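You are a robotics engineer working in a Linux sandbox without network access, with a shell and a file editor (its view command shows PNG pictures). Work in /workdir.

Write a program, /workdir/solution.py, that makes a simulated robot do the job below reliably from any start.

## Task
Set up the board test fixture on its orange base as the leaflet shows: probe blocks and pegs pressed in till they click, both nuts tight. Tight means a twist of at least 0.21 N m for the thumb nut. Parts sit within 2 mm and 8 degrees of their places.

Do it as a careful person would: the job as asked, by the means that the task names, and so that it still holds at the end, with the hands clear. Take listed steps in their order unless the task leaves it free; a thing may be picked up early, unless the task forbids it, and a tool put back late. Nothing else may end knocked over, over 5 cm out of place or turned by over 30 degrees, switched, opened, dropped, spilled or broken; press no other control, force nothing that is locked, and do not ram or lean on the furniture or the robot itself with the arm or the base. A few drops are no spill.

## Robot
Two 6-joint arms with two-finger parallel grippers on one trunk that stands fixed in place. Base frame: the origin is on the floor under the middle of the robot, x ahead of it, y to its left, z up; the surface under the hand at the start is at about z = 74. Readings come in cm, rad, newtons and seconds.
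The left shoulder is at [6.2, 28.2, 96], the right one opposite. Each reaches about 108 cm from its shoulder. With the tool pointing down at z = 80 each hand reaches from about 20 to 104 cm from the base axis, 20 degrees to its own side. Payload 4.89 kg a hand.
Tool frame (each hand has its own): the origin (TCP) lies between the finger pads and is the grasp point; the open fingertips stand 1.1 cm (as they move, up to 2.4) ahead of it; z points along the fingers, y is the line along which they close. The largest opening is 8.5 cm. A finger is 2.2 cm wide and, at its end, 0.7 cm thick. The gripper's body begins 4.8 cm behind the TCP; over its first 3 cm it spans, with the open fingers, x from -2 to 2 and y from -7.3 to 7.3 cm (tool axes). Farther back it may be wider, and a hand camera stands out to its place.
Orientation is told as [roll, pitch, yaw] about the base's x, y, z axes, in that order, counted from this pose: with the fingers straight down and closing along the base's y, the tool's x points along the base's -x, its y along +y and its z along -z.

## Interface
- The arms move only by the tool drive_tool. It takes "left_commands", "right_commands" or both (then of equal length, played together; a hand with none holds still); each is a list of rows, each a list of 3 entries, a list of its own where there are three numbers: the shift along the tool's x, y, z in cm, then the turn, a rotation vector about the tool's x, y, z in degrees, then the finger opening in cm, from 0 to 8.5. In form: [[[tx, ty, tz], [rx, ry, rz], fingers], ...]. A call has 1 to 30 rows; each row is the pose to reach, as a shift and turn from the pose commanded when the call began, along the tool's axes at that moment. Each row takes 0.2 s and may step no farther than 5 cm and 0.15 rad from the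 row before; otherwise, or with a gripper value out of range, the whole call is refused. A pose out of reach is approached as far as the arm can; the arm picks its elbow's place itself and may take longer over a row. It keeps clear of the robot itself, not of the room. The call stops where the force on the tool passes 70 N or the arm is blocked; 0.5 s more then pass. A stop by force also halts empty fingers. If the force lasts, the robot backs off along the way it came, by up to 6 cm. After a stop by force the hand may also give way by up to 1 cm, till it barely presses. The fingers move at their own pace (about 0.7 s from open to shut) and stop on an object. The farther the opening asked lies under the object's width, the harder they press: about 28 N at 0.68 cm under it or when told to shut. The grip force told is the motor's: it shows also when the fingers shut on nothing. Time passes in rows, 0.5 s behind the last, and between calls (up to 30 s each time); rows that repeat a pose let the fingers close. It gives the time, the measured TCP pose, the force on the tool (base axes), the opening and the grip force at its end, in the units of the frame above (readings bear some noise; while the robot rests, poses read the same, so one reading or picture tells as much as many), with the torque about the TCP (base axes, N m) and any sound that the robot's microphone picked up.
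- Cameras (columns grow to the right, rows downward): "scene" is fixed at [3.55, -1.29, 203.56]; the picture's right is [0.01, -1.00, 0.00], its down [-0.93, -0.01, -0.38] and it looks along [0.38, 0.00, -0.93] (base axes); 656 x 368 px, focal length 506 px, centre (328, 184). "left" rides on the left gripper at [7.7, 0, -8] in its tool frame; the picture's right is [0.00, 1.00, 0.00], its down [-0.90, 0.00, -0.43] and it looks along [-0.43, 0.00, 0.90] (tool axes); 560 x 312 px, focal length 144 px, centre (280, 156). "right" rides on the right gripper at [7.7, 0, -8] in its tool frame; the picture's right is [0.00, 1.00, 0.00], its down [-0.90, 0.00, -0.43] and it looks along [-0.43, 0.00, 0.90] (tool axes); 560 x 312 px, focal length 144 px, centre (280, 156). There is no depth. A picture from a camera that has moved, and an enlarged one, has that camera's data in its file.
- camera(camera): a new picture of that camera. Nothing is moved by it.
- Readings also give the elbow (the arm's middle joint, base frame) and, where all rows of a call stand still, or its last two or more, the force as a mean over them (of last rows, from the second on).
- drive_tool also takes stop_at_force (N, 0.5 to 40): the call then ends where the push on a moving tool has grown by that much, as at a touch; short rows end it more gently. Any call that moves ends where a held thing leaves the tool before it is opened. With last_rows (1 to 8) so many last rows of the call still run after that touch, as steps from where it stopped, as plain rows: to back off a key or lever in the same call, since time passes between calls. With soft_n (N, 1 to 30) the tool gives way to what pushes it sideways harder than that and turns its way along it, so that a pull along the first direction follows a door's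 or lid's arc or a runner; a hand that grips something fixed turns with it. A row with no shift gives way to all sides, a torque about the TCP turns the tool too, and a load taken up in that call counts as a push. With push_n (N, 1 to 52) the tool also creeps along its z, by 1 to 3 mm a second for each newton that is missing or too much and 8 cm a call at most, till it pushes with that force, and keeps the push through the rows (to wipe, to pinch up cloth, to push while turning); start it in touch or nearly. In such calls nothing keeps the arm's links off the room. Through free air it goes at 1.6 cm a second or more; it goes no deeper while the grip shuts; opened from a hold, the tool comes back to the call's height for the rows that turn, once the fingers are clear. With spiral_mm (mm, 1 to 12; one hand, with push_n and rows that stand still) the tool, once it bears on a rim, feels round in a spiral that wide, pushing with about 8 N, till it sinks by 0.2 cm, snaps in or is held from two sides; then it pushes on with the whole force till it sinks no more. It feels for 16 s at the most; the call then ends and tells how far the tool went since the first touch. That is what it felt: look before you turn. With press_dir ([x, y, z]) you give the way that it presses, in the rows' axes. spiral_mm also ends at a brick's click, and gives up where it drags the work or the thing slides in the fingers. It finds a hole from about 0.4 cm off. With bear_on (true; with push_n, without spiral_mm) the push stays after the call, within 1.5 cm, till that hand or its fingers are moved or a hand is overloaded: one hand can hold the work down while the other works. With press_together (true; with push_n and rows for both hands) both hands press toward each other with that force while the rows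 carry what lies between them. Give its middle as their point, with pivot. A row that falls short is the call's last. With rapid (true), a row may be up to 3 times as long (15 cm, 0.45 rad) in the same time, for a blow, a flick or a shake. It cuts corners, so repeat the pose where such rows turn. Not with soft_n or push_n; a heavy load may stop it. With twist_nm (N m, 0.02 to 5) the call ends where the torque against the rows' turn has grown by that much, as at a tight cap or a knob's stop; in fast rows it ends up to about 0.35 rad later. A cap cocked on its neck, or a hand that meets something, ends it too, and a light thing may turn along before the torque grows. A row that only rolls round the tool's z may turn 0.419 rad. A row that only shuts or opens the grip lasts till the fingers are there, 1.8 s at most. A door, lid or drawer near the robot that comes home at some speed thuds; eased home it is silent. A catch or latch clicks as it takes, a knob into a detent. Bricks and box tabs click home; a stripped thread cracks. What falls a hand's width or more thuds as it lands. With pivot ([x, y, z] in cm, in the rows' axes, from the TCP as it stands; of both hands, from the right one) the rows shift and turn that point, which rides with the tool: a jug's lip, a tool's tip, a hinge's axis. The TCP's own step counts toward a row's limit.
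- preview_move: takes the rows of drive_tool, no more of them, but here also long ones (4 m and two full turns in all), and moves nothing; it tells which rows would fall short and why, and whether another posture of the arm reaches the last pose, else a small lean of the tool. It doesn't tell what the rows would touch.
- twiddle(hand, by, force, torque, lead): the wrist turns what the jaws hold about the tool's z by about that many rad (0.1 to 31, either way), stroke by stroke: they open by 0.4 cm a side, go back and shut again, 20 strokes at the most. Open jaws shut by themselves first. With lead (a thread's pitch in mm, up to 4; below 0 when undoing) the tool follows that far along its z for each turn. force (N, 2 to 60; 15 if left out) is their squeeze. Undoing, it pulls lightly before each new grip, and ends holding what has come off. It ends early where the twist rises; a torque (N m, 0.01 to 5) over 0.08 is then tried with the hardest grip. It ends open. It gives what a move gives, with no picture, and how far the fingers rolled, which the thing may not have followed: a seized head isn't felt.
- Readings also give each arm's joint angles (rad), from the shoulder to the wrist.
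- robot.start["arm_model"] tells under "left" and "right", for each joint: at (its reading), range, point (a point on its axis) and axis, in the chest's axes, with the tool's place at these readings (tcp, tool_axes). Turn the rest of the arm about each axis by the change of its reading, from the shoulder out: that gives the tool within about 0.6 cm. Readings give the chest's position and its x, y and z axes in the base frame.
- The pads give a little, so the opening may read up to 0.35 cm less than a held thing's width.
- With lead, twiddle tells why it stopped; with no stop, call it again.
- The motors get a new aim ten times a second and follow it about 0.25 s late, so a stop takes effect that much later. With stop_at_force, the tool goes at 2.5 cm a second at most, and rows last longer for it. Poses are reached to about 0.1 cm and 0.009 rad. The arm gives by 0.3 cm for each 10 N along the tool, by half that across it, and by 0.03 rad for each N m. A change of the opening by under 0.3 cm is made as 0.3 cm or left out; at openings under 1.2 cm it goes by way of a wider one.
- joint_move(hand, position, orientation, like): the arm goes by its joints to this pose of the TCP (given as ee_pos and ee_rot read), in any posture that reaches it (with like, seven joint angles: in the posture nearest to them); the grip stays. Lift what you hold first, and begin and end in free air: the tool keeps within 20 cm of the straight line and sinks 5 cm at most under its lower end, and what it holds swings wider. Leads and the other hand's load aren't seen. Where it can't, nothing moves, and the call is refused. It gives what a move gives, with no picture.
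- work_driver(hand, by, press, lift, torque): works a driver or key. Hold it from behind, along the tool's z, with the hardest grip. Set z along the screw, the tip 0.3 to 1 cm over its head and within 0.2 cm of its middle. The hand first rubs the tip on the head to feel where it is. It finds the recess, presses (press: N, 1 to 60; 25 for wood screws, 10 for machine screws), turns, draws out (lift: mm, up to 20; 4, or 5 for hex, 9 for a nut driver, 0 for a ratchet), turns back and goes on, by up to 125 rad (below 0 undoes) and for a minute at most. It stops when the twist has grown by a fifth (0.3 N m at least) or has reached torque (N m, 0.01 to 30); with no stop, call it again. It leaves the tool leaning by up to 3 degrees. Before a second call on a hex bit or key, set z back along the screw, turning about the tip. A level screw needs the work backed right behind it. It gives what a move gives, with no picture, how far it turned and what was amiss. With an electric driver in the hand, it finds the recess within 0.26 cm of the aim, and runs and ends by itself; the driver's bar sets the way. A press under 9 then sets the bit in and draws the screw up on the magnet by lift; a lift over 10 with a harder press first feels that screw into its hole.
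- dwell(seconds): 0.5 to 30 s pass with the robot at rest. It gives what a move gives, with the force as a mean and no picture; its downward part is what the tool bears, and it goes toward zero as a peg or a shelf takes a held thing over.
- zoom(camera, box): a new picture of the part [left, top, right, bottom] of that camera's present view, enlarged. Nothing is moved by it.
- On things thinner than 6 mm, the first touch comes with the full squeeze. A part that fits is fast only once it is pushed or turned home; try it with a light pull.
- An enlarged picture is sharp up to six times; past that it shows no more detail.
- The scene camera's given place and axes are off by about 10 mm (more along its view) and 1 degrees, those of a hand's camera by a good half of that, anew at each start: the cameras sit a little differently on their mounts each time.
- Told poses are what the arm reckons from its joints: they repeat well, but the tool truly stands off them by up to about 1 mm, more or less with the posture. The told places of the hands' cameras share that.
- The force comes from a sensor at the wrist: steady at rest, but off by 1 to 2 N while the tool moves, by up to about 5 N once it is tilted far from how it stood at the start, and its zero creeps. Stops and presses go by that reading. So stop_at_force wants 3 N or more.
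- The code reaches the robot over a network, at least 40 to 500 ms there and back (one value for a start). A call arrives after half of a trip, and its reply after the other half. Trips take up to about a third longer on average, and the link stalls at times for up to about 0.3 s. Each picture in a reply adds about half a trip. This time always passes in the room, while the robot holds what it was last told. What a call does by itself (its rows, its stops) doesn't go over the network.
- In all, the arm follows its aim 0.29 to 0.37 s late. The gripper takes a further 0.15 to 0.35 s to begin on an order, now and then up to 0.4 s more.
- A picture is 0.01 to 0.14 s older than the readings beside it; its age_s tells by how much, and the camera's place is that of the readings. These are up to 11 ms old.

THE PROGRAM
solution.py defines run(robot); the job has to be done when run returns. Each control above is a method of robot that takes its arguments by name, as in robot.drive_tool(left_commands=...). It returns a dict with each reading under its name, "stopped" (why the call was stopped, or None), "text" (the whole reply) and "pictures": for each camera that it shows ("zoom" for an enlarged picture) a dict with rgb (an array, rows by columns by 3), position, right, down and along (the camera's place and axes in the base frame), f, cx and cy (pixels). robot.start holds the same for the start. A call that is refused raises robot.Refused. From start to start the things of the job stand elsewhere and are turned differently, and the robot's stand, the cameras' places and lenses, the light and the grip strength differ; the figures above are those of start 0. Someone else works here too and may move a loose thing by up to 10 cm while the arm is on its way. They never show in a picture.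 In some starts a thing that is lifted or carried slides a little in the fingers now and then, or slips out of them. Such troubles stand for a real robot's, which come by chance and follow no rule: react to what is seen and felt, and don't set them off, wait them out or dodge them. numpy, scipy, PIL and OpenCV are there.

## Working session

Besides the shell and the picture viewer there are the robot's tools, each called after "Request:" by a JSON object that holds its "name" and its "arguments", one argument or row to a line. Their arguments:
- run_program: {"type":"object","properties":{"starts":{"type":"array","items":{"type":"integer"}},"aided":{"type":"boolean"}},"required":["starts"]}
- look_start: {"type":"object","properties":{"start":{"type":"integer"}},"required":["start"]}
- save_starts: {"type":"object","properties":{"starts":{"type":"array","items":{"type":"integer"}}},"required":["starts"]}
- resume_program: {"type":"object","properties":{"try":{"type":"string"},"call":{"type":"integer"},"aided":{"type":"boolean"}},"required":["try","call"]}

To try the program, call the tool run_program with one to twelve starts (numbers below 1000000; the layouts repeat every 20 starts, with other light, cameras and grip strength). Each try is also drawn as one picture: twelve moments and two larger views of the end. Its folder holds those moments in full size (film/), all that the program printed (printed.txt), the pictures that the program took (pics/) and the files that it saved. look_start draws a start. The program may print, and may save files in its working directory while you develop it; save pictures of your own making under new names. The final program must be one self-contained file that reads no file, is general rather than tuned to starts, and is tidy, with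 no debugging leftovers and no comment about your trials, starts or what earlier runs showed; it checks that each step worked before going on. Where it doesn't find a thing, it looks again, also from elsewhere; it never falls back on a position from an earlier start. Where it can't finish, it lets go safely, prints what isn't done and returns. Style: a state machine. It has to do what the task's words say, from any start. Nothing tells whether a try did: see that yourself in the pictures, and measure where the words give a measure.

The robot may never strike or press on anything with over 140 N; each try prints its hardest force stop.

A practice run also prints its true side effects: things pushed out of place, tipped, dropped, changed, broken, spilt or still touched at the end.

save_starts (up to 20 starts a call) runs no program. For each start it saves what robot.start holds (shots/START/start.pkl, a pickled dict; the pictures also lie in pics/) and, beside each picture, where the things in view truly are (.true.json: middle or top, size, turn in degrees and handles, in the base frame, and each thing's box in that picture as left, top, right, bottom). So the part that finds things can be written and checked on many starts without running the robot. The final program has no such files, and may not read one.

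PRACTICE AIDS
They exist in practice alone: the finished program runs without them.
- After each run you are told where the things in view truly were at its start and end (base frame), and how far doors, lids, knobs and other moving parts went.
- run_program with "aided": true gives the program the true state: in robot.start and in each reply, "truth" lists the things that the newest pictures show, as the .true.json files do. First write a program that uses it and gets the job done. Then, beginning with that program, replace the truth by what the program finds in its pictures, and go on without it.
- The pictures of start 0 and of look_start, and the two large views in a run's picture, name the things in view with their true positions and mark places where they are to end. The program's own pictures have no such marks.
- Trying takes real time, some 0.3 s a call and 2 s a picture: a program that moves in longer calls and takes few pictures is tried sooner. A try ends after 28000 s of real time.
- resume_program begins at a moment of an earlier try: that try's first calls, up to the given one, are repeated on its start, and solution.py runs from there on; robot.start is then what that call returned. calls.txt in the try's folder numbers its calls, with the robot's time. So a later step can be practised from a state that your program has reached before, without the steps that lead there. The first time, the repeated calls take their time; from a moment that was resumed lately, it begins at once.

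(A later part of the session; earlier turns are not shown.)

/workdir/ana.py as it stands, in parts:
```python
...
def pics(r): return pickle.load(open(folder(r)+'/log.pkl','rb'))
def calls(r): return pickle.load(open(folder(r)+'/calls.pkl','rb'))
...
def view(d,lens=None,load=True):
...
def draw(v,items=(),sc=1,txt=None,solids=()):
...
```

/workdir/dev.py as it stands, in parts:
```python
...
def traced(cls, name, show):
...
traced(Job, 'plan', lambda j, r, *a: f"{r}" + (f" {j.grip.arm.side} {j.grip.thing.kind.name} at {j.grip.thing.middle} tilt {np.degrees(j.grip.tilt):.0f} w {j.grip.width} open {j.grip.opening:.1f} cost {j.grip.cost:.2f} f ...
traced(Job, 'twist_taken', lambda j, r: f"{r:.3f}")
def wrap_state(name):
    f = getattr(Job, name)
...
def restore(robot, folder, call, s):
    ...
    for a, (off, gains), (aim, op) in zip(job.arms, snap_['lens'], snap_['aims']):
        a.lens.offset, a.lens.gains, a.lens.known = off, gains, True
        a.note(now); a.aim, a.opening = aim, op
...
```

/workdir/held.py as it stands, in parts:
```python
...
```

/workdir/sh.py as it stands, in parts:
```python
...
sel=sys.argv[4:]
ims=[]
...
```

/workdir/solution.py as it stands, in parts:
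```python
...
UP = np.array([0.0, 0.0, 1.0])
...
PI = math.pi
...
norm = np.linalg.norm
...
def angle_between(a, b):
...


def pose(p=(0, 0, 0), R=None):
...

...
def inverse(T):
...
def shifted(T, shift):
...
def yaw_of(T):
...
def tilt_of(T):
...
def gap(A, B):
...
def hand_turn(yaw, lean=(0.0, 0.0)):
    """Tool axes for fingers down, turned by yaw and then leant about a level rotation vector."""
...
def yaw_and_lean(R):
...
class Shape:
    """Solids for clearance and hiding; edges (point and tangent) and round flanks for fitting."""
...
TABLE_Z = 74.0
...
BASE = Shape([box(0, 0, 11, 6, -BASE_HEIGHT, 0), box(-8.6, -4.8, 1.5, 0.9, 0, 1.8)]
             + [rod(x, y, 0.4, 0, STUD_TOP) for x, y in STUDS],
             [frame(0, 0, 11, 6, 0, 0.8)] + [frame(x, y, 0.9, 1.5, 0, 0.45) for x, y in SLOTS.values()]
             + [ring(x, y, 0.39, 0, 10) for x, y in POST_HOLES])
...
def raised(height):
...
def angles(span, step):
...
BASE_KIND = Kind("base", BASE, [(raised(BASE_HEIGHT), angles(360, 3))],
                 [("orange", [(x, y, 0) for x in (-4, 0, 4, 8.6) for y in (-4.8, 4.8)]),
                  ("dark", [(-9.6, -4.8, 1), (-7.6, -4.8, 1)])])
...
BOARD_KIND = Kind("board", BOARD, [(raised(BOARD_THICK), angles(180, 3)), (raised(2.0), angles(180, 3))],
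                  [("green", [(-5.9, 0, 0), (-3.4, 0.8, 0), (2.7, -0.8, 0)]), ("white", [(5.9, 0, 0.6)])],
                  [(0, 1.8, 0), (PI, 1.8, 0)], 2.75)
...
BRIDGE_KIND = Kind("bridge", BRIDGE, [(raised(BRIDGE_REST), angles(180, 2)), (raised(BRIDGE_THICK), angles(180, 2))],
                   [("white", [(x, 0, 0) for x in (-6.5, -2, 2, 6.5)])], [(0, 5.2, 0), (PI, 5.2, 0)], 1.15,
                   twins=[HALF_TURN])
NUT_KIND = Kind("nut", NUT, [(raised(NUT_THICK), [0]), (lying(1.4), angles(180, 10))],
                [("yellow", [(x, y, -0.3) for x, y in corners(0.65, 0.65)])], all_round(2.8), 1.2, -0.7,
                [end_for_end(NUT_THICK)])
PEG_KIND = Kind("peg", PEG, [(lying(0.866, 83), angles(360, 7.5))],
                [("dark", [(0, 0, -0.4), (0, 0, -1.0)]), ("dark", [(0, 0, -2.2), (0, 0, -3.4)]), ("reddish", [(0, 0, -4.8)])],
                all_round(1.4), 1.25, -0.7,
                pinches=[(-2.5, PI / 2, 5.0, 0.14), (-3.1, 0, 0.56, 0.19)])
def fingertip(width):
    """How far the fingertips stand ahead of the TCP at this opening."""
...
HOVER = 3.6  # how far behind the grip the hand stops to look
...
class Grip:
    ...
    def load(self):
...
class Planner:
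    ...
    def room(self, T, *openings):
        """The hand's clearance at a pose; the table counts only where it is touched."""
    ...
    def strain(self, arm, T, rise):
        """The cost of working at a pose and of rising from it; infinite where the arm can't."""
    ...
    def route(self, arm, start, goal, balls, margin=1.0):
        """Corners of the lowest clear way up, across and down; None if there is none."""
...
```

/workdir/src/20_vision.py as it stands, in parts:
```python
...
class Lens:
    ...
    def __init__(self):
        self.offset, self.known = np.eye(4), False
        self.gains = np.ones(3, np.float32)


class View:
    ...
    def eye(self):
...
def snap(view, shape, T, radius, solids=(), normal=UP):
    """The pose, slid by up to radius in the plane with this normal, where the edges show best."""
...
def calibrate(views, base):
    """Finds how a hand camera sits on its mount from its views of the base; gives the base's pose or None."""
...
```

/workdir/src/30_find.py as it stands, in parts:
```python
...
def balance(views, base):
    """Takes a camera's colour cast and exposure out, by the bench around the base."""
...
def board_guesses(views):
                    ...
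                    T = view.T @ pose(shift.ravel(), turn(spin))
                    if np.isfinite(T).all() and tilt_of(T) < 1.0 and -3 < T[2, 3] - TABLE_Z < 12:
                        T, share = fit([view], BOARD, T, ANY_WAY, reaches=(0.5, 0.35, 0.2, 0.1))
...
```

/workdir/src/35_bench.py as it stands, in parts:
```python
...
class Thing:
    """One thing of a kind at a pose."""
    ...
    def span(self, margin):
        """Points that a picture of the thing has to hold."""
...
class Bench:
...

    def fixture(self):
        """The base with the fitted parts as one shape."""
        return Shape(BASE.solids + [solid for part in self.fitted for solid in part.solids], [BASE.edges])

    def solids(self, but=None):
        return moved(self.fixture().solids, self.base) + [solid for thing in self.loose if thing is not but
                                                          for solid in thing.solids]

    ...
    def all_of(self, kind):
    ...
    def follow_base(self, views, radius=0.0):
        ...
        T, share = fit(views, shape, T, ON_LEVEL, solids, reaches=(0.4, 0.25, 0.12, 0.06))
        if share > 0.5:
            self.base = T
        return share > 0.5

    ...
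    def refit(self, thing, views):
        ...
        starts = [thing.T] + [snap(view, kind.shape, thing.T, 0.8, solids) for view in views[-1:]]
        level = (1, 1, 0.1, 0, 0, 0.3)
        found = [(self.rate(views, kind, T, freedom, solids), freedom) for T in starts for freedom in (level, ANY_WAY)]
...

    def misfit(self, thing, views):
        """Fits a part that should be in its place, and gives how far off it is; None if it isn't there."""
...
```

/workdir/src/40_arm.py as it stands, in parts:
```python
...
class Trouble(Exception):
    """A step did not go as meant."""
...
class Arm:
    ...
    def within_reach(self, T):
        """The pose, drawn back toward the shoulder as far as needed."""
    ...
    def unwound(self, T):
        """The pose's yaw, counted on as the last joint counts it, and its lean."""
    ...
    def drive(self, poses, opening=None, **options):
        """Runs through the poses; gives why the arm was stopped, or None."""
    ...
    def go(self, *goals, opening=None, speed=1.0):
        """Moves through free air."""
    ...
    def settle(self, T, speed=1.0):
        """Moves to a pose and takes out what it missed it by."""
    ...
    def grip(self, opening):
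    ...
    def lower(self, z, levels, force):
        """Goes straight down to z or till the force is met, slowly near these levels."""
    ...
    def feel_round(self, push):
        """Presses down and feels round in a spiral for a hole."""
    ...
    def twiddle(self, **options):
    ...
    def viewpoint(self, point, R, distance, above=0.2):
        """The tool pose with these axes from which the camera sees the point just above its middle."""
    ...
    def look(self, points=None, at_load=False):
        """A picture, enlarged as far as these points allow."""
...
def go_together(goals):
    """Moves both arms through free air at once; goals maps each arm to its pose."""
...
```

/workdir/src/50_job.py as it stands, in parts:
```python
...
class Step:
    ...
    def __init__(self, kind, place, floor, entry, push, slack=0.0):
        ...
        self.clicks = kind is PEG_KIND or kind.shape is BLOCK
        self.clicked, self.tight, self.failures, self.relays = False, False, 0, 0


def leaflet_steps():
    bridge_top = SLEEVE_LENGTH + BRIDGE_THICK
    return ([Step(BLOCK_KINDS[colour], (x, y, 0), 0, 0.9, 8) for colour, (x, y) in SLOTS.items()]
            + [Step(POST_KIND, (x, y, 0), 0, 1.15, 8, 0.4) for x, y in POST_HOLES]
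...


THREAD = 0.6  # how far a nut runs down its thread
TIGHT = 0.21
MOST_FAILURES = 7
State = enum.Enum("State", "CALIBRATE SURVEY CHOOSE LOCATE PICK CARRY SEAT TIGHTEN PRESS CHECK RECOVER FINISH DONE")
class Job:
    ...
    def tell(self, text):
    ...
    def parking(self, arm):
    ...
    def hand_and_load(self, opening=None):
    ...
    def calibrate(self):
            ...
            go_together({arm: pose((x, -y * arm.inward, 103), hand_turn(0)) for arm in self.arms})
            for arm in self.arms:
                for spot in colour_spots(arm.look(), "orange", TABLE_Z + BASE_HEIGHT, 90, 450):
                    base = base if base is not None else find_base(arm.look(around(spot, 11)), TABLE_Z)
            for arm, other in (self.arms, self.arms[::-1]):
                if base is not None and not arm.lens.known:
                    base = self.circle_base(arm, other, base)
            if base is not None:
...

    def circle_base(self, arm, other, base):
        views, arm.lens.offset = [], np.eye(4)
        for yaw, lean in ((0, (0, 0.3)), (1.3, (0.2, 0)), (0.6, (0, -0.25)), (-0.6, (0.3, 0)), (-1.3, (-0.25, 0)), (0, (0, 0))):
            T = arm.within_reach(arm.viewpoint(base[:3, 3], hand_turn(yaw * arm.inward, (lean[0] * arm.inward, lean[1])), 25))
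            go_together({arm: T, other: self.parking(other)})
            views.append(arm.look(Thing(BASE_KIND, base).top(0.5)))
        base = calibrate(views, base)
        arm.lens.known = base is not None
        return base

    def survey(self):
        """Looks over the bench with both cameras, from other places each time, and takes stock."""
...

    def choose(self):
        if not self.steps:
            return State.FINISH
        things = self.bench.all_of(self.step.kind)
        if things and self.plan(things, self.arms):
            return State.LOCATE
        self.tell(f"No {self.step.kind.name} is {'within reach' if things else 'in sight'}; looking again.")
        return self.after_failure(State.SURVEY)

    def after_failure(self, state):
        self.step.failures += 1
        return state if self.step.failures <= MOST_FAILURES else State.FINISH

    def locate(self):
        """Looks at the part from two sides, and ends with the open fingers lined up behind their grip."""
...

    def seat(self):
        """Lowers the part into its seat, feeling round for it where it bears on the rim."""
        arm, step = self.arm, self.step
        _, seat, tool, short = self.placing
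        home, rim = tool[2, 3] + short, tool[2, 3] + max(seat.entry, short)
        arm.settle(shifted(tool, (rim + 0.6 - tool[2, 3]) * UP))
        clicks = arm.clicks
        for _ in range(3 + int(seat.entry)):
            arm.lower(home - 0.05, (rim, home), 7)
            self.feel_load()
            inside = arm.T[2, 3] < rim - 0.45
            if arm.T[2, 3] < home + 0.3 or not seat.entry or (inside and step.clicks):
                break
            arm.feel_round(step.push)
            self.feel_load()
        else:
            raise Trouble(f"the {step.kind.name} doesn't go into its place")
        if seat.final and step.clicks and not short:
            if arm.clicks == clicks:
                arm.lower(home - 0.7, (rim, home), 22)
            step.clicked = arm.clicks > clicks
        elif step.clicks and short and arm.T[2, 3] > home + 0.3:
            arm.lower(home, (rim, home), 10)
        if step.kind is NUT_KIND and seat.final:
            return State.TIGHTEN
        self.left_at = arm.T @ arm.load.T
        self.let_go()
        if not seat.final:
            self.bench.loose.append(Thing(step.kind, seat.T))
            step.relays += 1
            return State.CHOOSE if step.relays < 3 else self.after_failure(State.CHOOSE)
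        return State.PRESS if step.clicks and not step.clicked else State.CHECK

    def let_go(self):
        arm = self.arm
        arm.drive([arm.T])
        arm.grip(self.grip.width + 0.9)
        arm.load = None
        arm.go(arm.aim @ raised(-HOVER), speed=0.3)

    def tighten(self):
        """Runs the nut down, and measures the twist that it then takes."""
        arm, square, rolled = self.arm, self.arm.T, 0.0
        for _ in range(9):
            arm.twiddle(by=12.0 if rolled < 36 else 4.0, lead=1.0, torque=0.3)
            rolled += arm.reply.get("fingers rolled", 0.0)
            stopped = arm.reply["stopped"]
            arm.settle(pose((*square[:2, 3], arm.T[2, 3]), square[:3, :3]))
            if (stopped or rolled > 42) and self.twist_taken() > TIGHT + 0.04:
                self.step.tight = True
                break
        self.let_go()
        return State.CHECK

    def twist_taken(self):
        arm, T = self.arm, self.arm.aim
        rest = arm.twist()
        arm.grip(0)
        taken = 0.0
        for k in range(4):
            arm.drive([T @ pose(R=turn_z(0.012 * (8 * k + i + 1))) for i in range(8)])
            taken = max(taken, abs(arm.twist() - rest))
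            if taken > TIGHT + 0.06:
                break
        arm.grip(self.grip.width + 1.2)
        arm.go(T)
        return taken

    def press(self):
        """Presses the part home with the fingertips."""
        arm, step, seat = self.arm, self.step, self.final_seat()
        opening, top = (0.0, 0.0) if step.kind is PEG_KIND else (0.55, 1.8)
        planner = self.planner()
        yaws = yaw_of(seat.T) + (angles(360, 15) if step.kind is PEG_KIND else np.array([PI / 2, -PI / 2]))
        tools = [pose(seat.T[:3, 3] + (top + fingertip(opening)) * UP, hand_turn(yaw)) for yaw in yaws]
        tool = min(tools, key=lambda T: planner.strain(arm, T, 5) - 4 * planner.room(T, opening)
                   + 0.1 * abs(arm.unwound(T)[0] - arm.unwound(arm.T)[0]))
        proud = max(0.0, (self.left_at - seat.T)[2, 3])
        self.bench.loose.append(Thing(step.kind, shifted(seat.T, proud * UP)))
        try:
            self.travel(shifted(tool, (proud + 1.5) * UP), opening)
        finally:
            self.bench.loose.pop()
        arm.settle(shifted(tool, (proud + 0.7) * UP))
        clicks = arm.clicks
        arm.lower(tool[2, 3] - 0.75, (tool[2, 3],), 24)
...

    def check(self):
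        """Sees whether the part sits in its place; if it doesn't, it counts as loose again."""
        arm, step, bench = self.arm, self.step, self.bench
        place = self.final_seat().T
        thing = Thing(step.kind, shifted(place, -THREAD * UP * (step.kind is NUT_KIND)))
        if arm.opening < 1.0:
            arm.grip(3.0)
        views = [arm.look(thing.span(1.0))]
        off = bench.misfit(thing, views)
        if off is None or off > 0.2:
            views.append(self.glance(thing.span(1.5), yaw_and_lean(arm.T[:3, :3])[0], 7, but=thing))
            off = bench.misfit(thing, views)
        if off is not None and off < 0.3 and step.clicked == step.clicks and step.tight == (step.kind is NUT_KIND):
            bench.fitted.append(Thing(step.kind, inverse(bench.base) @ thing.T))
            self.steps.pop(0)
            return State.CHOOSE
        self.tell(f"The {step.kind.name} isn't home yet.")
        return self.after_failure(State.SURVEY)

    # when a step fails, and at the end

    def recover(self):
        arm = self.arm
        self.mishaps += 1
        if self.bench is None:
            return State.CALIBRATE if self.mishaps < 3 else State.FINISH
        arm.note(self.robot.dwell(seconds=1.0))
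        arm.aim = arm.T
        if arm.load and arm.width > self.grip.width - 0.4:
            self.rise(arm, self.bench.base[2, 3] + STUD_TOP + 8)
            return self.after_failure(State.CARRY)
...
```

View /workdir/v/a.png

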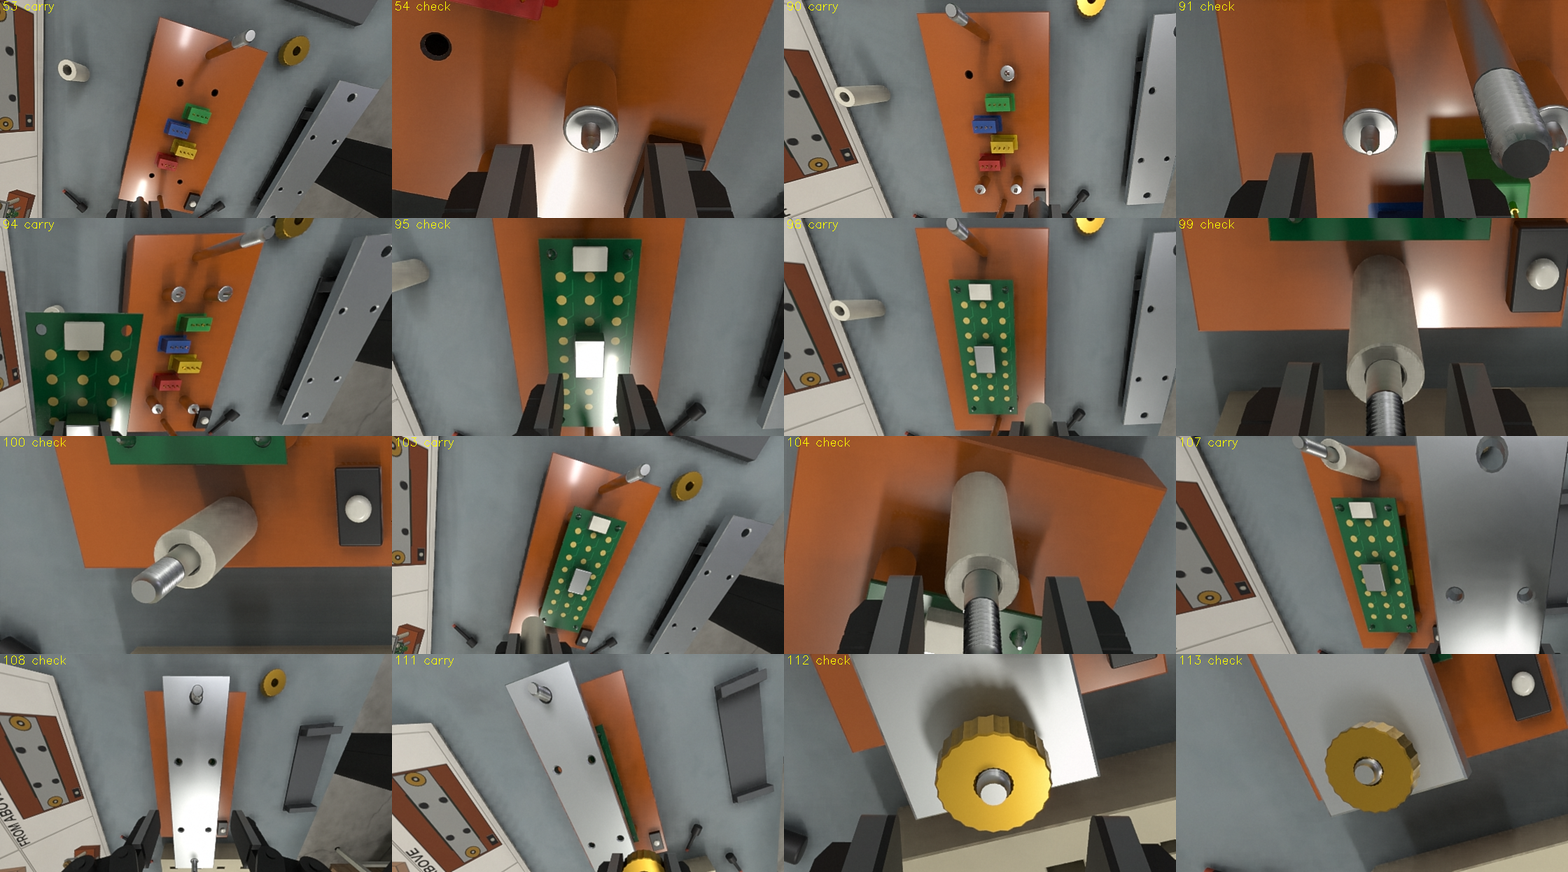

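```bash
cd /workdir && cat > edit.py <<'EOF'
def sub(path, old, new, count=1):
    path='/workdir/src/'+path
    s=open(path).read()
    assert old in s, (path, old)
    open(path,'w').write(s.replace(old,new,count))
def method(path, name, new):
    """replace a method (4-space indented def) or function by new text"""
    import re
    path='/workdir/src/'+path
    s=open(path).read()
    m=re.search(r'^( *)def '+name+r'\(', s, re.M); assert m, name
    ind=m.group(1); start=m.start()
    e=re.compile(r'\n(?=\n*(?: {0,%d}[^\s]))'%len(ind)).search(s, m.end())
    end=e.start() if e else len(s)
    while True:
        rest=s[end:].lstrip('\n')
        if s[end:end+2]=='\n\n' or not rest: break
        e=re.compile(r'\n(?=\n*(?: {0,%d}[^\s]))'%len(ind)).search(s, end+1); end=e.start() if e else len(s)
    new=new.strip('\n')
    open(path,'w').write(s[:start]+new+s[end:] if new else s[:start].rstrip('\n')+s[end:])
EOF
python - <<'EOF'
from edit import *
sub('20_vision.py','''        self.offset, self.known = np.eye(4), False
''','''        self.offset, self.base_views = np.eye(4), []
''')
method('35_bench.py','fixture','''
    def fixture(self):
        """The base with the fitted parts as one shape."""
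        edges = [np.c_[carry(part.T, part.kind.shape.edges[:, :3]), part.kind.shape.edges[:, 3:] @ part.T[:3, :3].T]
                 for part in self.fitted if part.kind in (BOARD_KIND, BRIDGE_KIND)]
        return Shape(BASE.solids + [solid for part in self.fitted for solid in part.solids], [BASE.edges] + edges[-1:])
''')
sub('35_bench.py','level = (1, 1, 0.1, 0, 0, 0.3)','level = (1, 1, 0, 0, 0, 0.3)')
sub('30_find.py','if np.isfinite(T).all() and tilt_of(T) < 1.0 and -3 < T[2, 3] - TABLE_Z < 12:','if np.isfinite(T).all() and tilt_of(T) < 0.9 and -3 < T[2, 3] - TABLE_Z < 11:')
sub('30_find.py','''                        if share > 0.5:
                            yield T''','''                        if share > 0.55 and tilt_of(T) < 0.9:
                            yield T''')
method('40_arm.py','twist','')
method('50_job.py','circle_base','''
    def circle_base(self, arm, other, base):
        views, arm.lens.offset = [], np.eye(4)
        for yaw, lean in ((0, (0, 0.3)), (1.3, (0.2, 0)), (0.6, (0, -0.25)), (-0.6, (0.3, 0)), (-1.3, (-0.25, 0)), (0, (0, 0))):
            T = arm.within_reach(arm.viewpoint(base[:3, 3], hand_turn(yaw * arm.inward, (lean[0] * arm.inward, lean[1])), 25))
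            go_together({arm: T, other: self.parking(other)})
            views.append(arm.look(Thing(BASE_KIND, base).top(0.5)))
        base = calibrate(views, base)
        arm.lens.base_views = views if base is not None else []
        return base
''')
sub('50_job.py','not arm.lens.known','not arm.lens.base_views')
sub('50_job.py','''            for arm in self.arms:
                balance([view for view in views if view.lens is arm.lens], self.bench.base)
''','''            for lens in (arm.lens for arm in self.arms):
                own = [view for view in views if view.lens is lens]
                calibrate(lens.base_views + own, self.bench.base)
                balance(own, self.bench.base)
''')
sub('50_job.py','(x, y, 0), 0, 0.9, 8) for colour','(x, y, 0), 0, 0.9, 18) for colour')
sub('50_job.py','''TIGHT = 0.21
''','''TWISTS = (0.3, 0.24)  # N m: what a nut is tightened to, and what will do where the fingers slip sooner
''')
method('50_job.py','choose','''
    def choose(self):
        if not self.steps:
            return State.FINISH
        things, seat = self.bench.all_of(self.step.kind), self.final_seat()
        for thing in things:
            if norm((thing.T - seat.T)[:2, 3]) < 0.6 and abs(thing.T[2, 3] - seat.T[2, 3]) < 1 and tilt_of(thing.T) < 0.1:
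                self.bench.loose.remove(thing)
                return State.CHECK
        if things and self.plan(things, self.arms):
            return State.LOCATE
        self.tell(f"No {self.step.kind.name} is {'within reach' if things else 'in sight'}; looking again.")
        return self.after_failure(State.SURVEY)
''')
method('50_job.py','seat','''
    def seat(self):
        """Lowers the part into its seat, feeling round for it where it bears on the rim."""
        arm, step = self.arm, self.step
        _, seat, tool, short = self.placing
        home, rim = tool[2, 3] + short, tool[2, 3] + max(seat.entry, short)
        to_click, clicks = seat.final and step.clicks and not short, arm.clicks
        arm.settle(shifted(tool, (rim + 0.6 - tool[2, 3]) * UP))
        for _ in range(4):
            arm.lower(home - 0.1, (rim, home), 7)
            self.feel_load()
            before = arm.T[2, 3]
            if not seat.entry or (before < home + 0.25 and not to_click) or arm.clicks > clicks:
                break
            if short and before < rim - 0.5:
                arm.lower(home, (rim, home), 12)
                break
            arm.feel_round(step.push if seat.final else 8)
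            self.feel_load()
            if arm.clicks > clicks or (before - arm.T[2, 3] < 0.1 and before < home + 0.5):
                break
            if angle_between(arm.T[:3, 2], tool[:3, 2]) > 0.025:
                middle = arm.load.middle
                arm.drive(arm.path([pose(carry(arm.T, middle) - tool[:3, :3] @ middle, tool[:3, :3])], 0.2), stop_at_force=7)
        else:
            raise Trouble(f"the {step.kind.name} doesn't go into its place")
        step.clicked, self.left_at = arm.clicks > clicks, arm.T @ arm.load.T
        if step.kind is NUT_KIND and seat.final:
            return State.TIGHTEN
        self.let_go()
        if not seat.final:
            self.bench.loose.append(Thing(step.kind, seat.T))
            step.relays += 1
            return State.CHOOSE if step.relays < 3 else self.after_failure(State.CHOOSE)
        return State.PRESS if step.clicks and not step.clicked else State.CHECK
''')
method('50_job.py','tighten','''
    def tighten(self):
        """Runs the nut down its thread till the wrist has twice felt the twist asked for."""
        arm, step = self.arm, self.step
        square, deepest = arm.T, self.final_seat().T[2, 3] - THREAD + NUT_KIND.grip_z
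        if arm.load is None:
            square = self.tool_over(self.left_at[:3, 3] + NUT_KIND.grip_z * UP, angles(360, 15), 4.0)
            self.travel(square @ raised(-HOVER), 4.0)
            arm.settle(square, 0.2)
        arm.load, rolled, stops = None, 0.0, 0
        while rolled < 62 and stops < 2:
            near_end = stops or rolled > 35
            arm.twiddle(by=1.5 if stops else 5.0 if near_end else 12.0, lead=1.0, torque=TWISTS[rolled > 48],
                        force=60 if near_end else 15)
            rolled += arm.reply.get("fingers rolled", 0.0) + 0.2
            stops = stops + 1 if "twist" in (arm.reply["stopped"] or "") else 0
            if stops < 2:
                arm.settle(pose((*square[:2, 3], max(deepest, arm.T[2, 3])), square[:3, :3]))
        step.tight = stops == 2
        arm.go(shifted(arm.aim, HOVER * UP), speed=0.3)
        return State.CHECK

    def tool_over(self, point, yaws, opening):
        """The best of the poses at a point with the fingers down."""
        arm, planner = self.arm, self.planner()
        return min((pose(point, hand_turn(yaw)) for yaw in yaws),
                   key=lambda T: planner.strain(arm, T, 5) - 4 * planner.room(T, opening)
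                   + 0.1 * abs(arm.unwound(T)[0] - arm.unwound(arm.T)[0]))
''')
method('50_job.py','twist_taken','')
method('50_job.py','press','''
    def press(self):
        """Presses the part home with the fingertips."""
        arm, step, seat = self.arm, self.step, self.final_seat()
        opening, top = (0.0, 0.0) if step.kind is PEG_KIND else (0.55, 1.8)
        yaws = yaw_of(seat.T) + (angles(360, 15) if step.kind is PEG_KIND else np.array([PI / 2, -PI / 2]))
        tool = self.tool_over(seat.T[:3, 3] + (top + fingertip(opening)) * UP, yaws, opening)
        proud = max(0.0, (self.left_at - seat.T)[2, 3])
        self.travel(shifted(tool, (proud + 1.8) * UP), opening, [Thing(step.kind, shifted(seat.T, proud * UP))])
        arm.settle(shifted(tool, (proud + 0.7) * UP))
        clicks = arm.clicks
        arm.lower(tool[2, 3] - 0.75, (tool[2, 3],), 24)
        step.presses += 1
        step.clicked = arm.clicks > clicks or (step.presses > 1 and arm.T[2, 3] < tool[2, 3] + 0.1)
        arm.go(shifted(tool, HOVER * UP), speed=0.5)
        return State.CHECK
''')
sub('50_job.py','self.clicked, self.tight, self.failures, self.relays = False, False, 0, 0','self.clicked, self.tight, self.failures, self.relays, self.presses = False, False, 0, 0, 0')
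method('50_job.py','travel','''
    def travel(self, goal, opening=None, beside=()):
        """Takes the working hand up, across and down to a pose; beside are further things in the way."""
        planner = self.planner()
        planner.obstacles += [solid for thing in beside for solid in thing.solids]
        corners = planner.route(self.arm, self.arm.aim, goal, self.hand_and_load(opening))
        if corners is None:
            raise Trouble("there is no clear way")
        self.arm.go(*corners, opening=opening)
''')
method('50_job.py','check','''
    def check(self):
        """Sees whether the part sits in its place, and what is to be done if it doesn't."""
        arm, step, bench = self.arm, self.step, self.bench
        place = shifted(self.final_seat().T, -THREAD * UP * (step.kind is NUT_KIND))
        thing, views, off = Thing(step.kind, place), [], None
        self.take_arm(arm)
        if arm.opening < 1.0:
            arm.grip(3.0)
        if gap(arm.T, place) < 9:
            views.append(arm.look(thing.span(1.0)))
            off = bench.misfit(thing, views)
        if off is None or off > 0.2:
            thing = Thing(step.kind, place)
            views.append(self.glance(thing.span(1.5), yaw_and_lean(arm.T[:3, :3])[0], 7, but=thing))
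            off = bench.misfit(thing, views)
        if off is None:
            self.tell(f"The {step.kind.name} isn't in its place; looking for it.")
            return self.after_failure(State.SURVEY)
        if off < 0.3 and step.clicked == step.clicks and step.tight == (step.kind is NUT_KIND):
            bench.fitted.append(Thing(step.kind, inverse(bench.base) @ place))
            self.steps.pop(0)
            return State.CHOOSE
        self.tell(f"The {step.kind.name} isn't home yet.")
        self.left_at = thing.T
        if step.clicks or step.kind is NUT_KIND:
            return self.after_failure(State.PRESS if step.clicks else State.TIGHTEN)
        bench.loose.append(thing)
        return self.after_failure(State.LOCATE if self.plan([thing], self.arms) else State.SURVEY)
''')
sub('50_job.py','''        arm.go(arm.aim @ raised(-HOVER), speed=0.3)
        return self.after_failure(State.SURVEY) if self.steps else State.FINISH''','''        arm.go(arm.aim @ raised(-HOVER), speed=0.3)
        if not self.steps:
            return State.FINISH
        return self.after_failure(State.CHECK if gap(arm.T, self.final_seat().T) < 9 else State.SURVEY)''')
s=open('dev.py').read()
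s=s.replace('''traced(Job, 'twist_taken', lambda j, r: f"{r:.3f}")\n''','').replace('a.lens.offset, a.lens.gains, a.lens.known = off, gains, True','a.lens.offset, a.lens.gains = off, gains').replace('22-len','18-len')
open('dev.py','w').write(s)
EOF
python build.py dev.py; python -c "import lib"; python -m pyflakes solution.py; sed -n '/def twiddle/,/def camera_at/p' src/40_arm.py
```

```text
    def twiddle(self, **options):
        self.note(self.robot.twiddle(hand=self.side, **options))
        self.aim, self.opening = self.T, min(self.width, 8.5)

    # seeing
    def camera_at(self, T):
python3.13: No module named pyflakes
```

Request:
{"name": "run_program", "arguments": {
  "starts": [2,3,4,6,11,9],
  "aided": true
}}

```text
start 2: the program ran to its end; ended at 1418 s after 606 calls; force stops 0; side effects: none; picture: runs/020_start2/film.png
truly, at the start (base frame, cm): fixture base middle [60.5, -4.0, 79.6], turned 174.0 degrees; support post middle [47.1, 14.0, 79.0], turned -96.0 degrees; support post middle [51.6, 13.5, 79.0], turned -96.0 degrees; support post middle [56.2, 13.0, 79.0], turned -96.0 degrees; support post middle [60.8, 12.5, 79.0], turned -96.0 degrees; main board middle [70.7, -27.0, 76.0], turned 84.0 degrees; pressure bridge middle [44.2, -7.0, 76.3], turned -92.0 degrees; spacer sleeve middle [49.3, -24.3, 77.4], turned 44.0 degrees; spacer sleeve middle [42.2, -40.4, 76.6], turned 37.0 degrees; blue probe block middle [46.6, 9.5, 78.7], turned -96.0 degrees; red probe block middle [51.2, 9.0, 78.7], turned -96.0 degrees; green probe block middle [55.7, 8.6, 78.7], turned -96.0 degrees; yellow probe block middle [60.3, 8.1, 78.7], turned -96.0 degrees; pressure peg middle [72.2, 7.2, 74.6], turned -43.0 degrees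; pressure peg middle [36.2, 4.5, 74.6], turned -60.0 degrees; pressure peg middle [68.3, 27.2, 74.6], turned 35.0 degrees
truly, at the end (base frame, cm): fixture base middle [60.5, -4.0, 79.6], turned 174.0 degrees; support post middle [54.3, -5.5, 78.2], turned -106.0 degrees; support post middle [54.7, -1.4, 78.2], turned -98.0 degrees; support post middle [66.2, -6.7, 78.2], turned -150.0 degrees; support post middle [66.6, -2.5, 78.2], turned -96.0 degrees; main board middle [60.5, -4.0, 80.3], turned 174.0 degrees; pressure bridge middle [60.4, -4.0, 82.9], turned -6.0 degrees; spacer sleeve middle [69.6, -4.9, 79.8], turned 39.0 degrees; spacer sleeve middle [51.3, -3.1, 79.8], turned 36.0 degrees; blue probe block middle [59.3, -4.7, 77.9], turned 174.0 degrees; red probe block middle [63.7, -5.1, 77.9], turned 174.0 degrees; green probe block middle [57.3, -2.9, 77.9], turned 175.0 degrees; yellow probe block middle [61.7, -3.3, 77.9], turned 174.0 degrees; pressure peg middle [64.3, -6.0, 82.3], turned -28.0 degrees; pressure peg middle [36.2, 4.5, 74.6], turned -60.0 degrees; pressure peg middle [64.6, -2.8, 82.3], turned 36.0 degrees
Not done: the peg at [ 4.  -1.6] on the base.
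Not done: the peg at [4.  1.6] on the base.

start 3: the program ran to its end; ended at 2764 s after 569 calls; force stops 0; side effects: none; picture: runs/020_start3/film.png
truly, at the start (base frame, cm): fixture base middle [62.1, -6.2, 79.6], turned 178.0 degrees; support post middle [43.7, 22.0, 79.0], turned -100.0 degrees; support post middle [48.3, 21.2, 79.0], turned -100.0 degrees; support post middle [52.8, 20.4, 79.0], turned -100.0 degrees; support post middle [57.3, 19.6, 79.0], turned -100.0 degrees; main board middle [65.0, -33.9, 75.8], turned 145.0 degrees; pressure bridge middle [44.7, -3.7, 76.3], turned -95.0 degrees; spacer sleeve middle [44.0, -28.2, 77.4], turned 13.0 degrees; spacer sleeve middle [38.4, -2.6, 76.6], turned -179.0 degrees; blue probe block middle [42.9, 17.6, 78.7], turned -100.0 degrees; red probe block middle [47.5, 16.8, 78.7], turned -100.0 degrees; green probe block middle [52.0, 16.0, 78.7], turned -100.0 degrees; yellow probe block middle [56.5, 15.1, 78.7], turned -100.0 degrees; pressure peg middle [63.6, 35.6, 74.6], turned 168.0 degrees; pressure peg middle [56.3, 4.3, 74.6], turned 121.0 degrees; pressure peg middle [37.0, 5.5, 74.6], turned -155.0 degrees
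truly, at the end (base frame, cm): fixture base middle [62.1, -6.3, 79.6], turned 178.0 degrees; support post middle [56.0, -8.2, 78.2], turned -113.0 degrees; support post middle [56.1, -4.0, 78.2], turned -103.0 degrees; support post middle [68.0, -8.6, 78.2], turned -120.0 degrees; support post middle [68.1, -4.4, 78.2], turned -103.0 degrees; main board middle [62.1, -6.4, 80.3], turned 178.0 degrees; pressure bridge middle [62.0, -6.3, 82.9], turned -2.0 degrees; spacer sleeve middle [52.9, -6.0, 79.8], turned 16.0 degrees; spacer sleeve middle [71.2, -6.6, 79.8], turned -175.0 degrees; blue probe block middle [60.9, -7.1, 77.9], turned 178.0 degrees; red probe block middle [65.3, -7.2, 77.9], turned 178.0 degrees; green probe block middle [58.8, -5.4, 77.9], turned 178.0 degrees; yellow probe block middle [63.2, -5.5, 77.9], turned 178.0 degrees; pressure peg middle [63.6, 35.6, 74.6], turned 168.0 degrees; pressure peg middle [56.3, 4.3, 74.6], turned 121.0 degrees; pressure peg middle [37.0, 5.5, 74.6], turned -155.0 degrees
Not done: the nut at [9.2 0. ] on the base.
Not done: the peg at [-4.  -1.6] on the base.
Not done: the peg at [-4.   1.6] on the base.
Not done: the peg at [ 4.  -1.6] on the base.
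Not done: the peg at [4.  1.6] on the base.

start 4: the program ran to its end; ended at 1306 s after 481 calls; force stops 0; side effects: none; picture: runs/020_start4/film.png
truly, at the start (base frame, cm): fixture base middle [68.7, -2.0, 79.6], turned -90.0 degrees; support post middle [65.5, 22.2, 79.0], turned -106.0 degrees; support post middle [69.9, 21.0, 79.0], turned -106.0 degrees; support post middle [74.3, 19.7, 79.0], turned -106.0 degrees; support post middle [78.7, 18.4, 79.0], turned -106.0 degrees; main board middle [74.0, -22.9, 76.5], turned 166.0 degrees; pressure bridge middle [53.5, -0.9, 76.3], turned -96.0 degrees; spacer sleeve middle [49.1, -25.5, 74.9], turned -89.0 degrees; spacer sleeve middle [46.2, -23.4, 76.6], turned 12.0 degrees; blue probe block middle [64.2, 17.9, 78.7], turned -106.0 degrees; red probe block middle [68.7, 16.6, 78.7], turned -106.0 degrees; green probe block middle [73.1, 15.4, 78.7], turned -106.0 degrees; yellow probe block middle [77.5, 14.1, 78.7], turned -106.0 degrees; pressure peg middle [46.2, -5.5, 74.6], turned -113.0 degrees; pressure peg middle [52.4, 27.6, 74.6], turned 34.0 degrees; pressure peg middle [79.0, -2.5, 74.6], turned 37.0 degrees
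truly, at the end (base frame, cm): fixture base middle [68.6, -2.0, 79.6], turned -90.0 degrees; support post middle [70.7, 4.0, 78.2], turned -106.0 degrees; support post middle [70.8, -8.0, 78.2], turned -118.0 degrees; support post middle [66.6, 4.0, 78.2], turned -113.0 degrees; support post middle [66.6, -8.0, 78.2], turned -102.0 degrees; main board middle [68.7, -2.0, 80.3], turned -90.0 degrees; pressure bridge middle [68.7, -1.9, 82.9], turned -90.0 degrees; spacer sleeve middle [68.6, -11.2, 79.8], turned -150.0 degrees; spacer sleeve middle [68.7, 7.2, 79.8], turned 8.0 degrees; blue probe block middle [69.4, -3.1, 77.9], turned -90.0 degrees; red probe block middle [69.4, 1.3, 77.9], turned -90.0 degrees; green probe block middle [67.8, -5.3, 77.9], turned -90.0 degrees; yellow probe block middle [67.8, -0.9, 77.9], turned -90.0 degrees; pressure peg middle [67.1, 2.1, 82.3], turned -132.0 degrees; pressure peg middle [70.3, 2.0, 82.3], turned 40.0 degrees; pressure peg middle [70.3, -5.9, 82.3], turned 57.0 degrees

start 6: the program ran to its end; ended at 1275 s after 461 calls; force stops 0; side effects: none; picture: runs/020_start6/film.png
truly, at the start (base frame, cm): fixture base middle [68.7, -7.0, 79.6], turned -90.0 degrees; support post middle [58.8, 15.5, 79.0], turned -90.0 degrees; support post middle [63.4, 15.5, 79.0], turned -90.0 degrees; support post middle [68.0, 15.5, 79.0], turned -90.0 degrees; support post middle [72.6, 15.5, 79.0], turned -90.0 degrees; main board middle [75.9, -24.5, 76.4], turned 13.0 degrees; pressure bridge middle [54.7, -5.6, 76.3], turned -90.0 degrees; spacer sleeve middle [54.4, -28.9, 77.4], turned 176.0 degrees; spacer sleeve middle [60.5, -38.2, 76.6], turned -178.0 degrees; blue probe block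 middle [58.8, 11.0, 78.7], turned -90.0 degrees; red probe block middle [63.4, 11.0, 78.7], turned -90.0 degrees; green probe block middle [68.0, 11.0, 78.7], turned -90.0 degrees; yellow probe block middle [72.6, 11.0, 78.7], turned -90.0 degrees; pressure peg middle [54.9, 24.8, 74.6], turned -18.0 degrees; pressure peg middle [81.0, -7.4, 74.6], turned -108.0 degrees; pressure peg middle [47.9, 5.7, 74.6], turned -118.0 degrees
truly, at the end (base frame, cm): fixture base middle [68.6, -7.0, 79.6], turned -89.0 degrees; support post middle [70.7, -13.0, 78.2], turned -89.0 degrees; support post middle [70.6, -1.0, 78.2], turned -98.0 degrees; support post middle [66.4, -1.0, 78.2], turned -92.0 degrees; support post middle [66.5, -13.0, 78.2], turned -92.0 degrees; main board middle [68.5, -7.0, 80.3], turned -89.0 degrees; pressure bridge middle [68.6, -7.0, 82.9], turned -89.0 degrees; spacer sleeve middle [68.5, 2.2, 79.8], turned -178.0 degrees; spacer sleeve middle [68.6, -16.2, 79.8], turned -170.0 degrees; blue probe block middle [69.4, -8.1, 77.9], turned -89.0 degrees; red probe block middle [69.3, -3.7, 77.9], turned -90.0 degrees; green probe block middle [67.8, -10.3, 77.9], turned -89.0 degrees; yellow probe block middle [67.8, -5.9, 77.9], turned -90.0 degrees; pressure peg middle [67.0, -11.1, 82.3], turned -16.0 degrees; pressure peg middle [70.1, -3.0, 82.3], turned 176.0 degrees; pressure peg middle [66.9, -3.1, 82.3], turned -128.0 degrees

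start 11: the program ran to its end; ended at 1154 s after 493 calls; force stops 0; side effects: none; picture: runs/020_start11/film.png
truly, at the start (base frame, cm): fixture base middle [53.7, 8.0, 79.6], turned -90.0 degrees; support post middle [43.8, 30.5, 79.0], turned -90.0 degrees; support post middle [48.4, 30.5, 79.0], turned -90.0 degrees; support post middle [53.0, 30.5, 79.0], turned -90.0 degrees; support post middle [57.6, 30.5, 79.0], turned -90.0 degrees; main board middle [57.9, -17.5, 76.1], turned -101.0 degrees; pressure bridge middle [36.3, 3.9, 76.3], turned -94.0 degrees; spacer sleeve middle [33.7, -22.9, 76.6], turned 72.0 degrees; spacer sleeve middle [33.9, -13.6, 76.6], turned -10.0 degrees; blue probe block middle [43.8, 26.0, 78.7], turned -90.0 degrees; red probe block middle [48.4, 26.0, 78.7], turned -90.0 degrees; green probe block middle [53.0, 26.0, 78.7], turned -90.0 degrees; yellow probe block middle [57.6, 26.0, 78.7], turned -90.0 degrees; pressure peg middle [39.6, 40.9, 74.6], turned 165.0 degrees; pressure peg middle [65.9, 32.5, 74.6], turned 109.0 degrees; pressure peg middle [64.9, 14.8, 74.6], turned -19.0 degrees
truly, at the end (base frame, cm): fixture base middle [53.6, 8.0, 79.6], turned -90.0 degrees; support post middle [55.7, 2.0, 78.2], turned -91.0 degrees; support post middle [55.8, 14.0, 78.2], turned -94.0 degrees; support post middle [51.6, 14.0, 78.2], turned -91.0 degrees; support post middle [51.5, 2.0, 78.2], turned -76.0 degrees; main board middle [53.6, 8.0, 80.3], turned -90.0 degrees; pressure bridge middle [53.6, 8.1, 82.9], turned -90.0 degrees; spacer sleeve middle [53.6, -1.2, 79.8], turned 31.0 degrees; spacer sleeve middle [53.7, 17.2, 79.8], turned -11.0 degrees; blue probe block middle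 [54.4, 6.9, 77.9], turned -90.0 degrees; red probe block middle [54.5, 11.3, 77.9], turned -90.0 degrees; green probe block middle [52.8, 4.7, 77.9], turned -90.0 degrees; yellow probe block middle [52.9, 9.1, 77.9], turned -91.0 degrees; pressure peg middle [55.3, 12.1, 82.3], turned 69.0 degrees; pressure peg middle [52.1, 12.1, 82.3], turned 110.0 degrees; pressure peg middle [52.0, 4.1, 82.3], turned -12.0 degrees

start 9: the program did not end by itself; ended at 36805 s after 28286 calls; force stops 0; side effects: none; picture: runs/020_start9/film.png
truly, at the start (base frame, cm): fixture base middle [53.7, 3.0, 79.6], turned -90.0 degrees; support post middle [39.1, 23.2, 79.0], turned -89.0 degrees; support post middle [43.7, 23.3, 79.0], turned -89.0 degrees; support post middle [48.3, 23.4, 79.0], turned -89.0 degrees; support post middle [52.9, 23.4, 79.0], turned -89.0 degrees; main board middle [60.8, -18.8, 76.5], turned 46.0 degrees; pressure bridge middle [38.1, 3.5, 76.3], turned -90.0 degrees; spacer sleeve middle [44.6, -8.8, 76.6], turned -137.0 degrees; spacer sleeve middle [49.2, -29.1, 76.6], turned 110.0 degrees; blue probe block middle [39.1, 18.7, 78.7], turned -89.0 degrees; red probe block middle [43.7, 18.8, 78.7], turned -89.0 degrees; green probe block middle [48.3, 18.9, 78.7], turned -89.0 degrees; yellow probe block middle [52.9, 18.9, 78.7], turned -89.0 degrees; pressure peg middle [66.4, 7.1, 74.6], turned -154.0 degrees; pressure peg middle [53.4, 40.0, 74.6], turned -8.0 degrees; pressure peg middle [66.0, 27.5, 74.6], turned 125.0 degrees
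truly, at the end (base frame, cm): fixture base middle [53.7, 3.0, 79.6], turned -90.0 degrees; support post middle [55.8, -3.0, 78.2], turned -108.0 degrees; support post middle [51.6, -3.0, 78.2], turned -92.0 degrees; support post middle [55.8, 9.0, 78.2], turned -87.0 degrees; support post middle [51.6, 9.0, 78.2], turned -69.0 degrees; main board middle [53.7, 3.0, 80.3], turned -90.0 degrees; pressure bridge middle [53.6, 3.0, 82.9], turned -90.0 degrees; spacer sleeve middle [53.7, 12.2, 79.8], turned -133.0 degrees; spacer sleeve middle [53.7, -6.2, 79.8], turned 104.0 degrees; blue probe block middle [54.5, 1.9, 77.9], turned -90.0 degrees; red probe block middle [54.5, 6.3, 77.9], turned -90.0 degrees; green probe block middle [52.9, -0.3, 77.9], turned -90.0 degrees; yellow probe block middle [52.9, 4.1, 77.9], turned -90.0 degrees; pressure peg middle [66.4, 7.1, 74.6], turned -154.0 degrees; pressure peg middle [53.4, 40.0, 74.6], turned -8.0 degrees; pressure peg middle [52.0, 7.0, 82.3], turned 134.0 degrees
```

```bash
cd /workdir; cat > summ.sh <<'EOF'
for d in runs/$1_*; do echo "##### $d"; grep -E '^(!!|END|Traceback|== (survey|recover|finish))|Error' $d/log.txt | cut -c1-170 | head -${2:-14}; done
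EOF
bash summ.sh 020 24; ls -la runs/020_start9 | head -20; du -sh runs; df -h /workdir | tail -1
```

```text
##### runs/020_start11
== survey [red block 0] t=40 cpu=2 call=28
== finish [ 18] t=1149 cpu=40 call=491
END left 0 clock 1153.6
##### runs/020_start2
== survey [red block 0] t=40 cpu=2 call=28
!! locate: the right arm fell short of its aim
== recover [peg 14] t=1036 cpu=34 call=361
== survey [peg 14] t=1040 cpu=34 call=364
!! The peg is not where it was seen; looking again.
== survey [peg 16] t=1170 cpu=44 call=438
!! locate: the right arm fell short of its aim
== recover [peg 16] t=1202 cpu=53 call=461
== survey [peg 16] t=1206 cpu=53 call=464
!! locate: the right arm fell short of its aim
== recover [peg 16] t=1240 cpu=61 call=487
== survey [peg 16] t=1244 cpu=61 call=490
!! The peg is not where it was seen; looking again.
== survey [peg 16] t=1276 cpu=69 call=512
!! locate: the right arm fell short of its aim
== recover [peg 16] t=1308 cpu=77 call=535
== survey [peg 16] t=1312 cpu=77 call=538
!! locate: the right arm fell short of its aim
== recover [peg 16] t=1346 cpu=84 call=561
== survey [peg 16] t=1350 cpu=84 call=564
!! The peg is not where it was seen; looking again.
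== finish [peg 16] t=1412 cpu=92 call=604
END left 2 clock 1417.5
##### runs/020_start3
== survey [red block 0] t=40 cpu=2 call=28
!! carry: the left arm was stopped: stopped in row 5 (left hand): the held thing left the tool; the commanded pose is now the measured one
== recover [nut 13] t=782 cpu=31 call=339
== survey [nut 13] t=786 cpu=31 call=342
!! The nut isn't home yet.
!! The nut isn't home yet.
!! The nut isn't home yet.
!! The nut isn't home yet.
!! The nut isn't home yet.
!! The nut isn't home yet.
!! The nut isn't home yet.
== finish [nut 13] t=2758 cpu=44 call=567
END left 5 clock 2763.7
##### runs/020_start4
== survey [red block 0] t=41 cpu=2 call=28
== finish [ 18] t=1300 cpu=39 call=479
END left 0 clock 1305.6
##### runs/020_start6
== survey [red block 0] t=49 cpu=2 call=28
== finish [ 18] t=1269 cpu=38 call=459
END left 0 clock 1275.1
##### runs/020_start9
== survey [red block 0] t=45 cpu=2 call=28
!! locate: the right arm fell short of its aim
== recover [peg 15] t=1015 cpu=35 call=378
!! recover: the right arm fell short of its aim
== recover [peg 15] t=1019 cpu=35 call=381
!! recover: the right arm fell short of its aim
== recover [peg 15] t=1023 cpu=35 call=384
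!! recover: the right arm fell short of its aim
== recover [peg 15] t=1027 cpu=35 call=387
!! recover: the right arm fell short of its aim
== recover [peg 15] t=1031 cpu=35 call=390
!! recover: the right arm fell short of its aim
== recover [peg 15] t=1035 cpu=35 call=393
!! recover: the right arm fell short of its aim
== recover [peg 15] t=1038 cpu=35 call=396
!! recover: the right arm fell short of its aim
== recover [peg 15] t=1042 cpu=35 call=399
!! recover: the right arm fell short of its aim
== recover [peg 15] t=1046 cpu=35 call=402
!! recover: the right arm fell short of its aim
== recover [peg 15] t=1050 cpu=35 call=405
!! recover: the right arm fell short of its aim
== recover [peg 15] t=1054 cpu=35 call=408
!! recover: the right arm fell short of its aim
total 7360
drwxr-xr-x  4 agent agent    4096 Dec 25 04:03 .
drwxr-xr-x 45 agent agent    4096 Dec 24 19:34 ..
-rw-r--r--  1 agent agent  697727 Jan  1  1970 calls.txt
drwxr-xr-x  2 agent agent    4096 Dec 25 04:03 film
-rw-r--r--  1 agent agent 1163296 Jan  1  1970 film.png
-rw-r--r--  1 agent agent 3761026 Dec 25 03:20 log.txt
drwxr-xr-x  2 agent agent    4096 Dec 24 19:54 pics
-rw-r--r--  1 agent agent       0 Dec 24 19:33 printed.txt
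-rw-r--r--  1 agent agent   98456 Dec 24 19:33 solution.py
-rw-r--r--  1 agent agent 1779250 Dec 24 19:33 start.pkl
726M	runs
/dev/vda        252G  2.5G   79G   4% /
```

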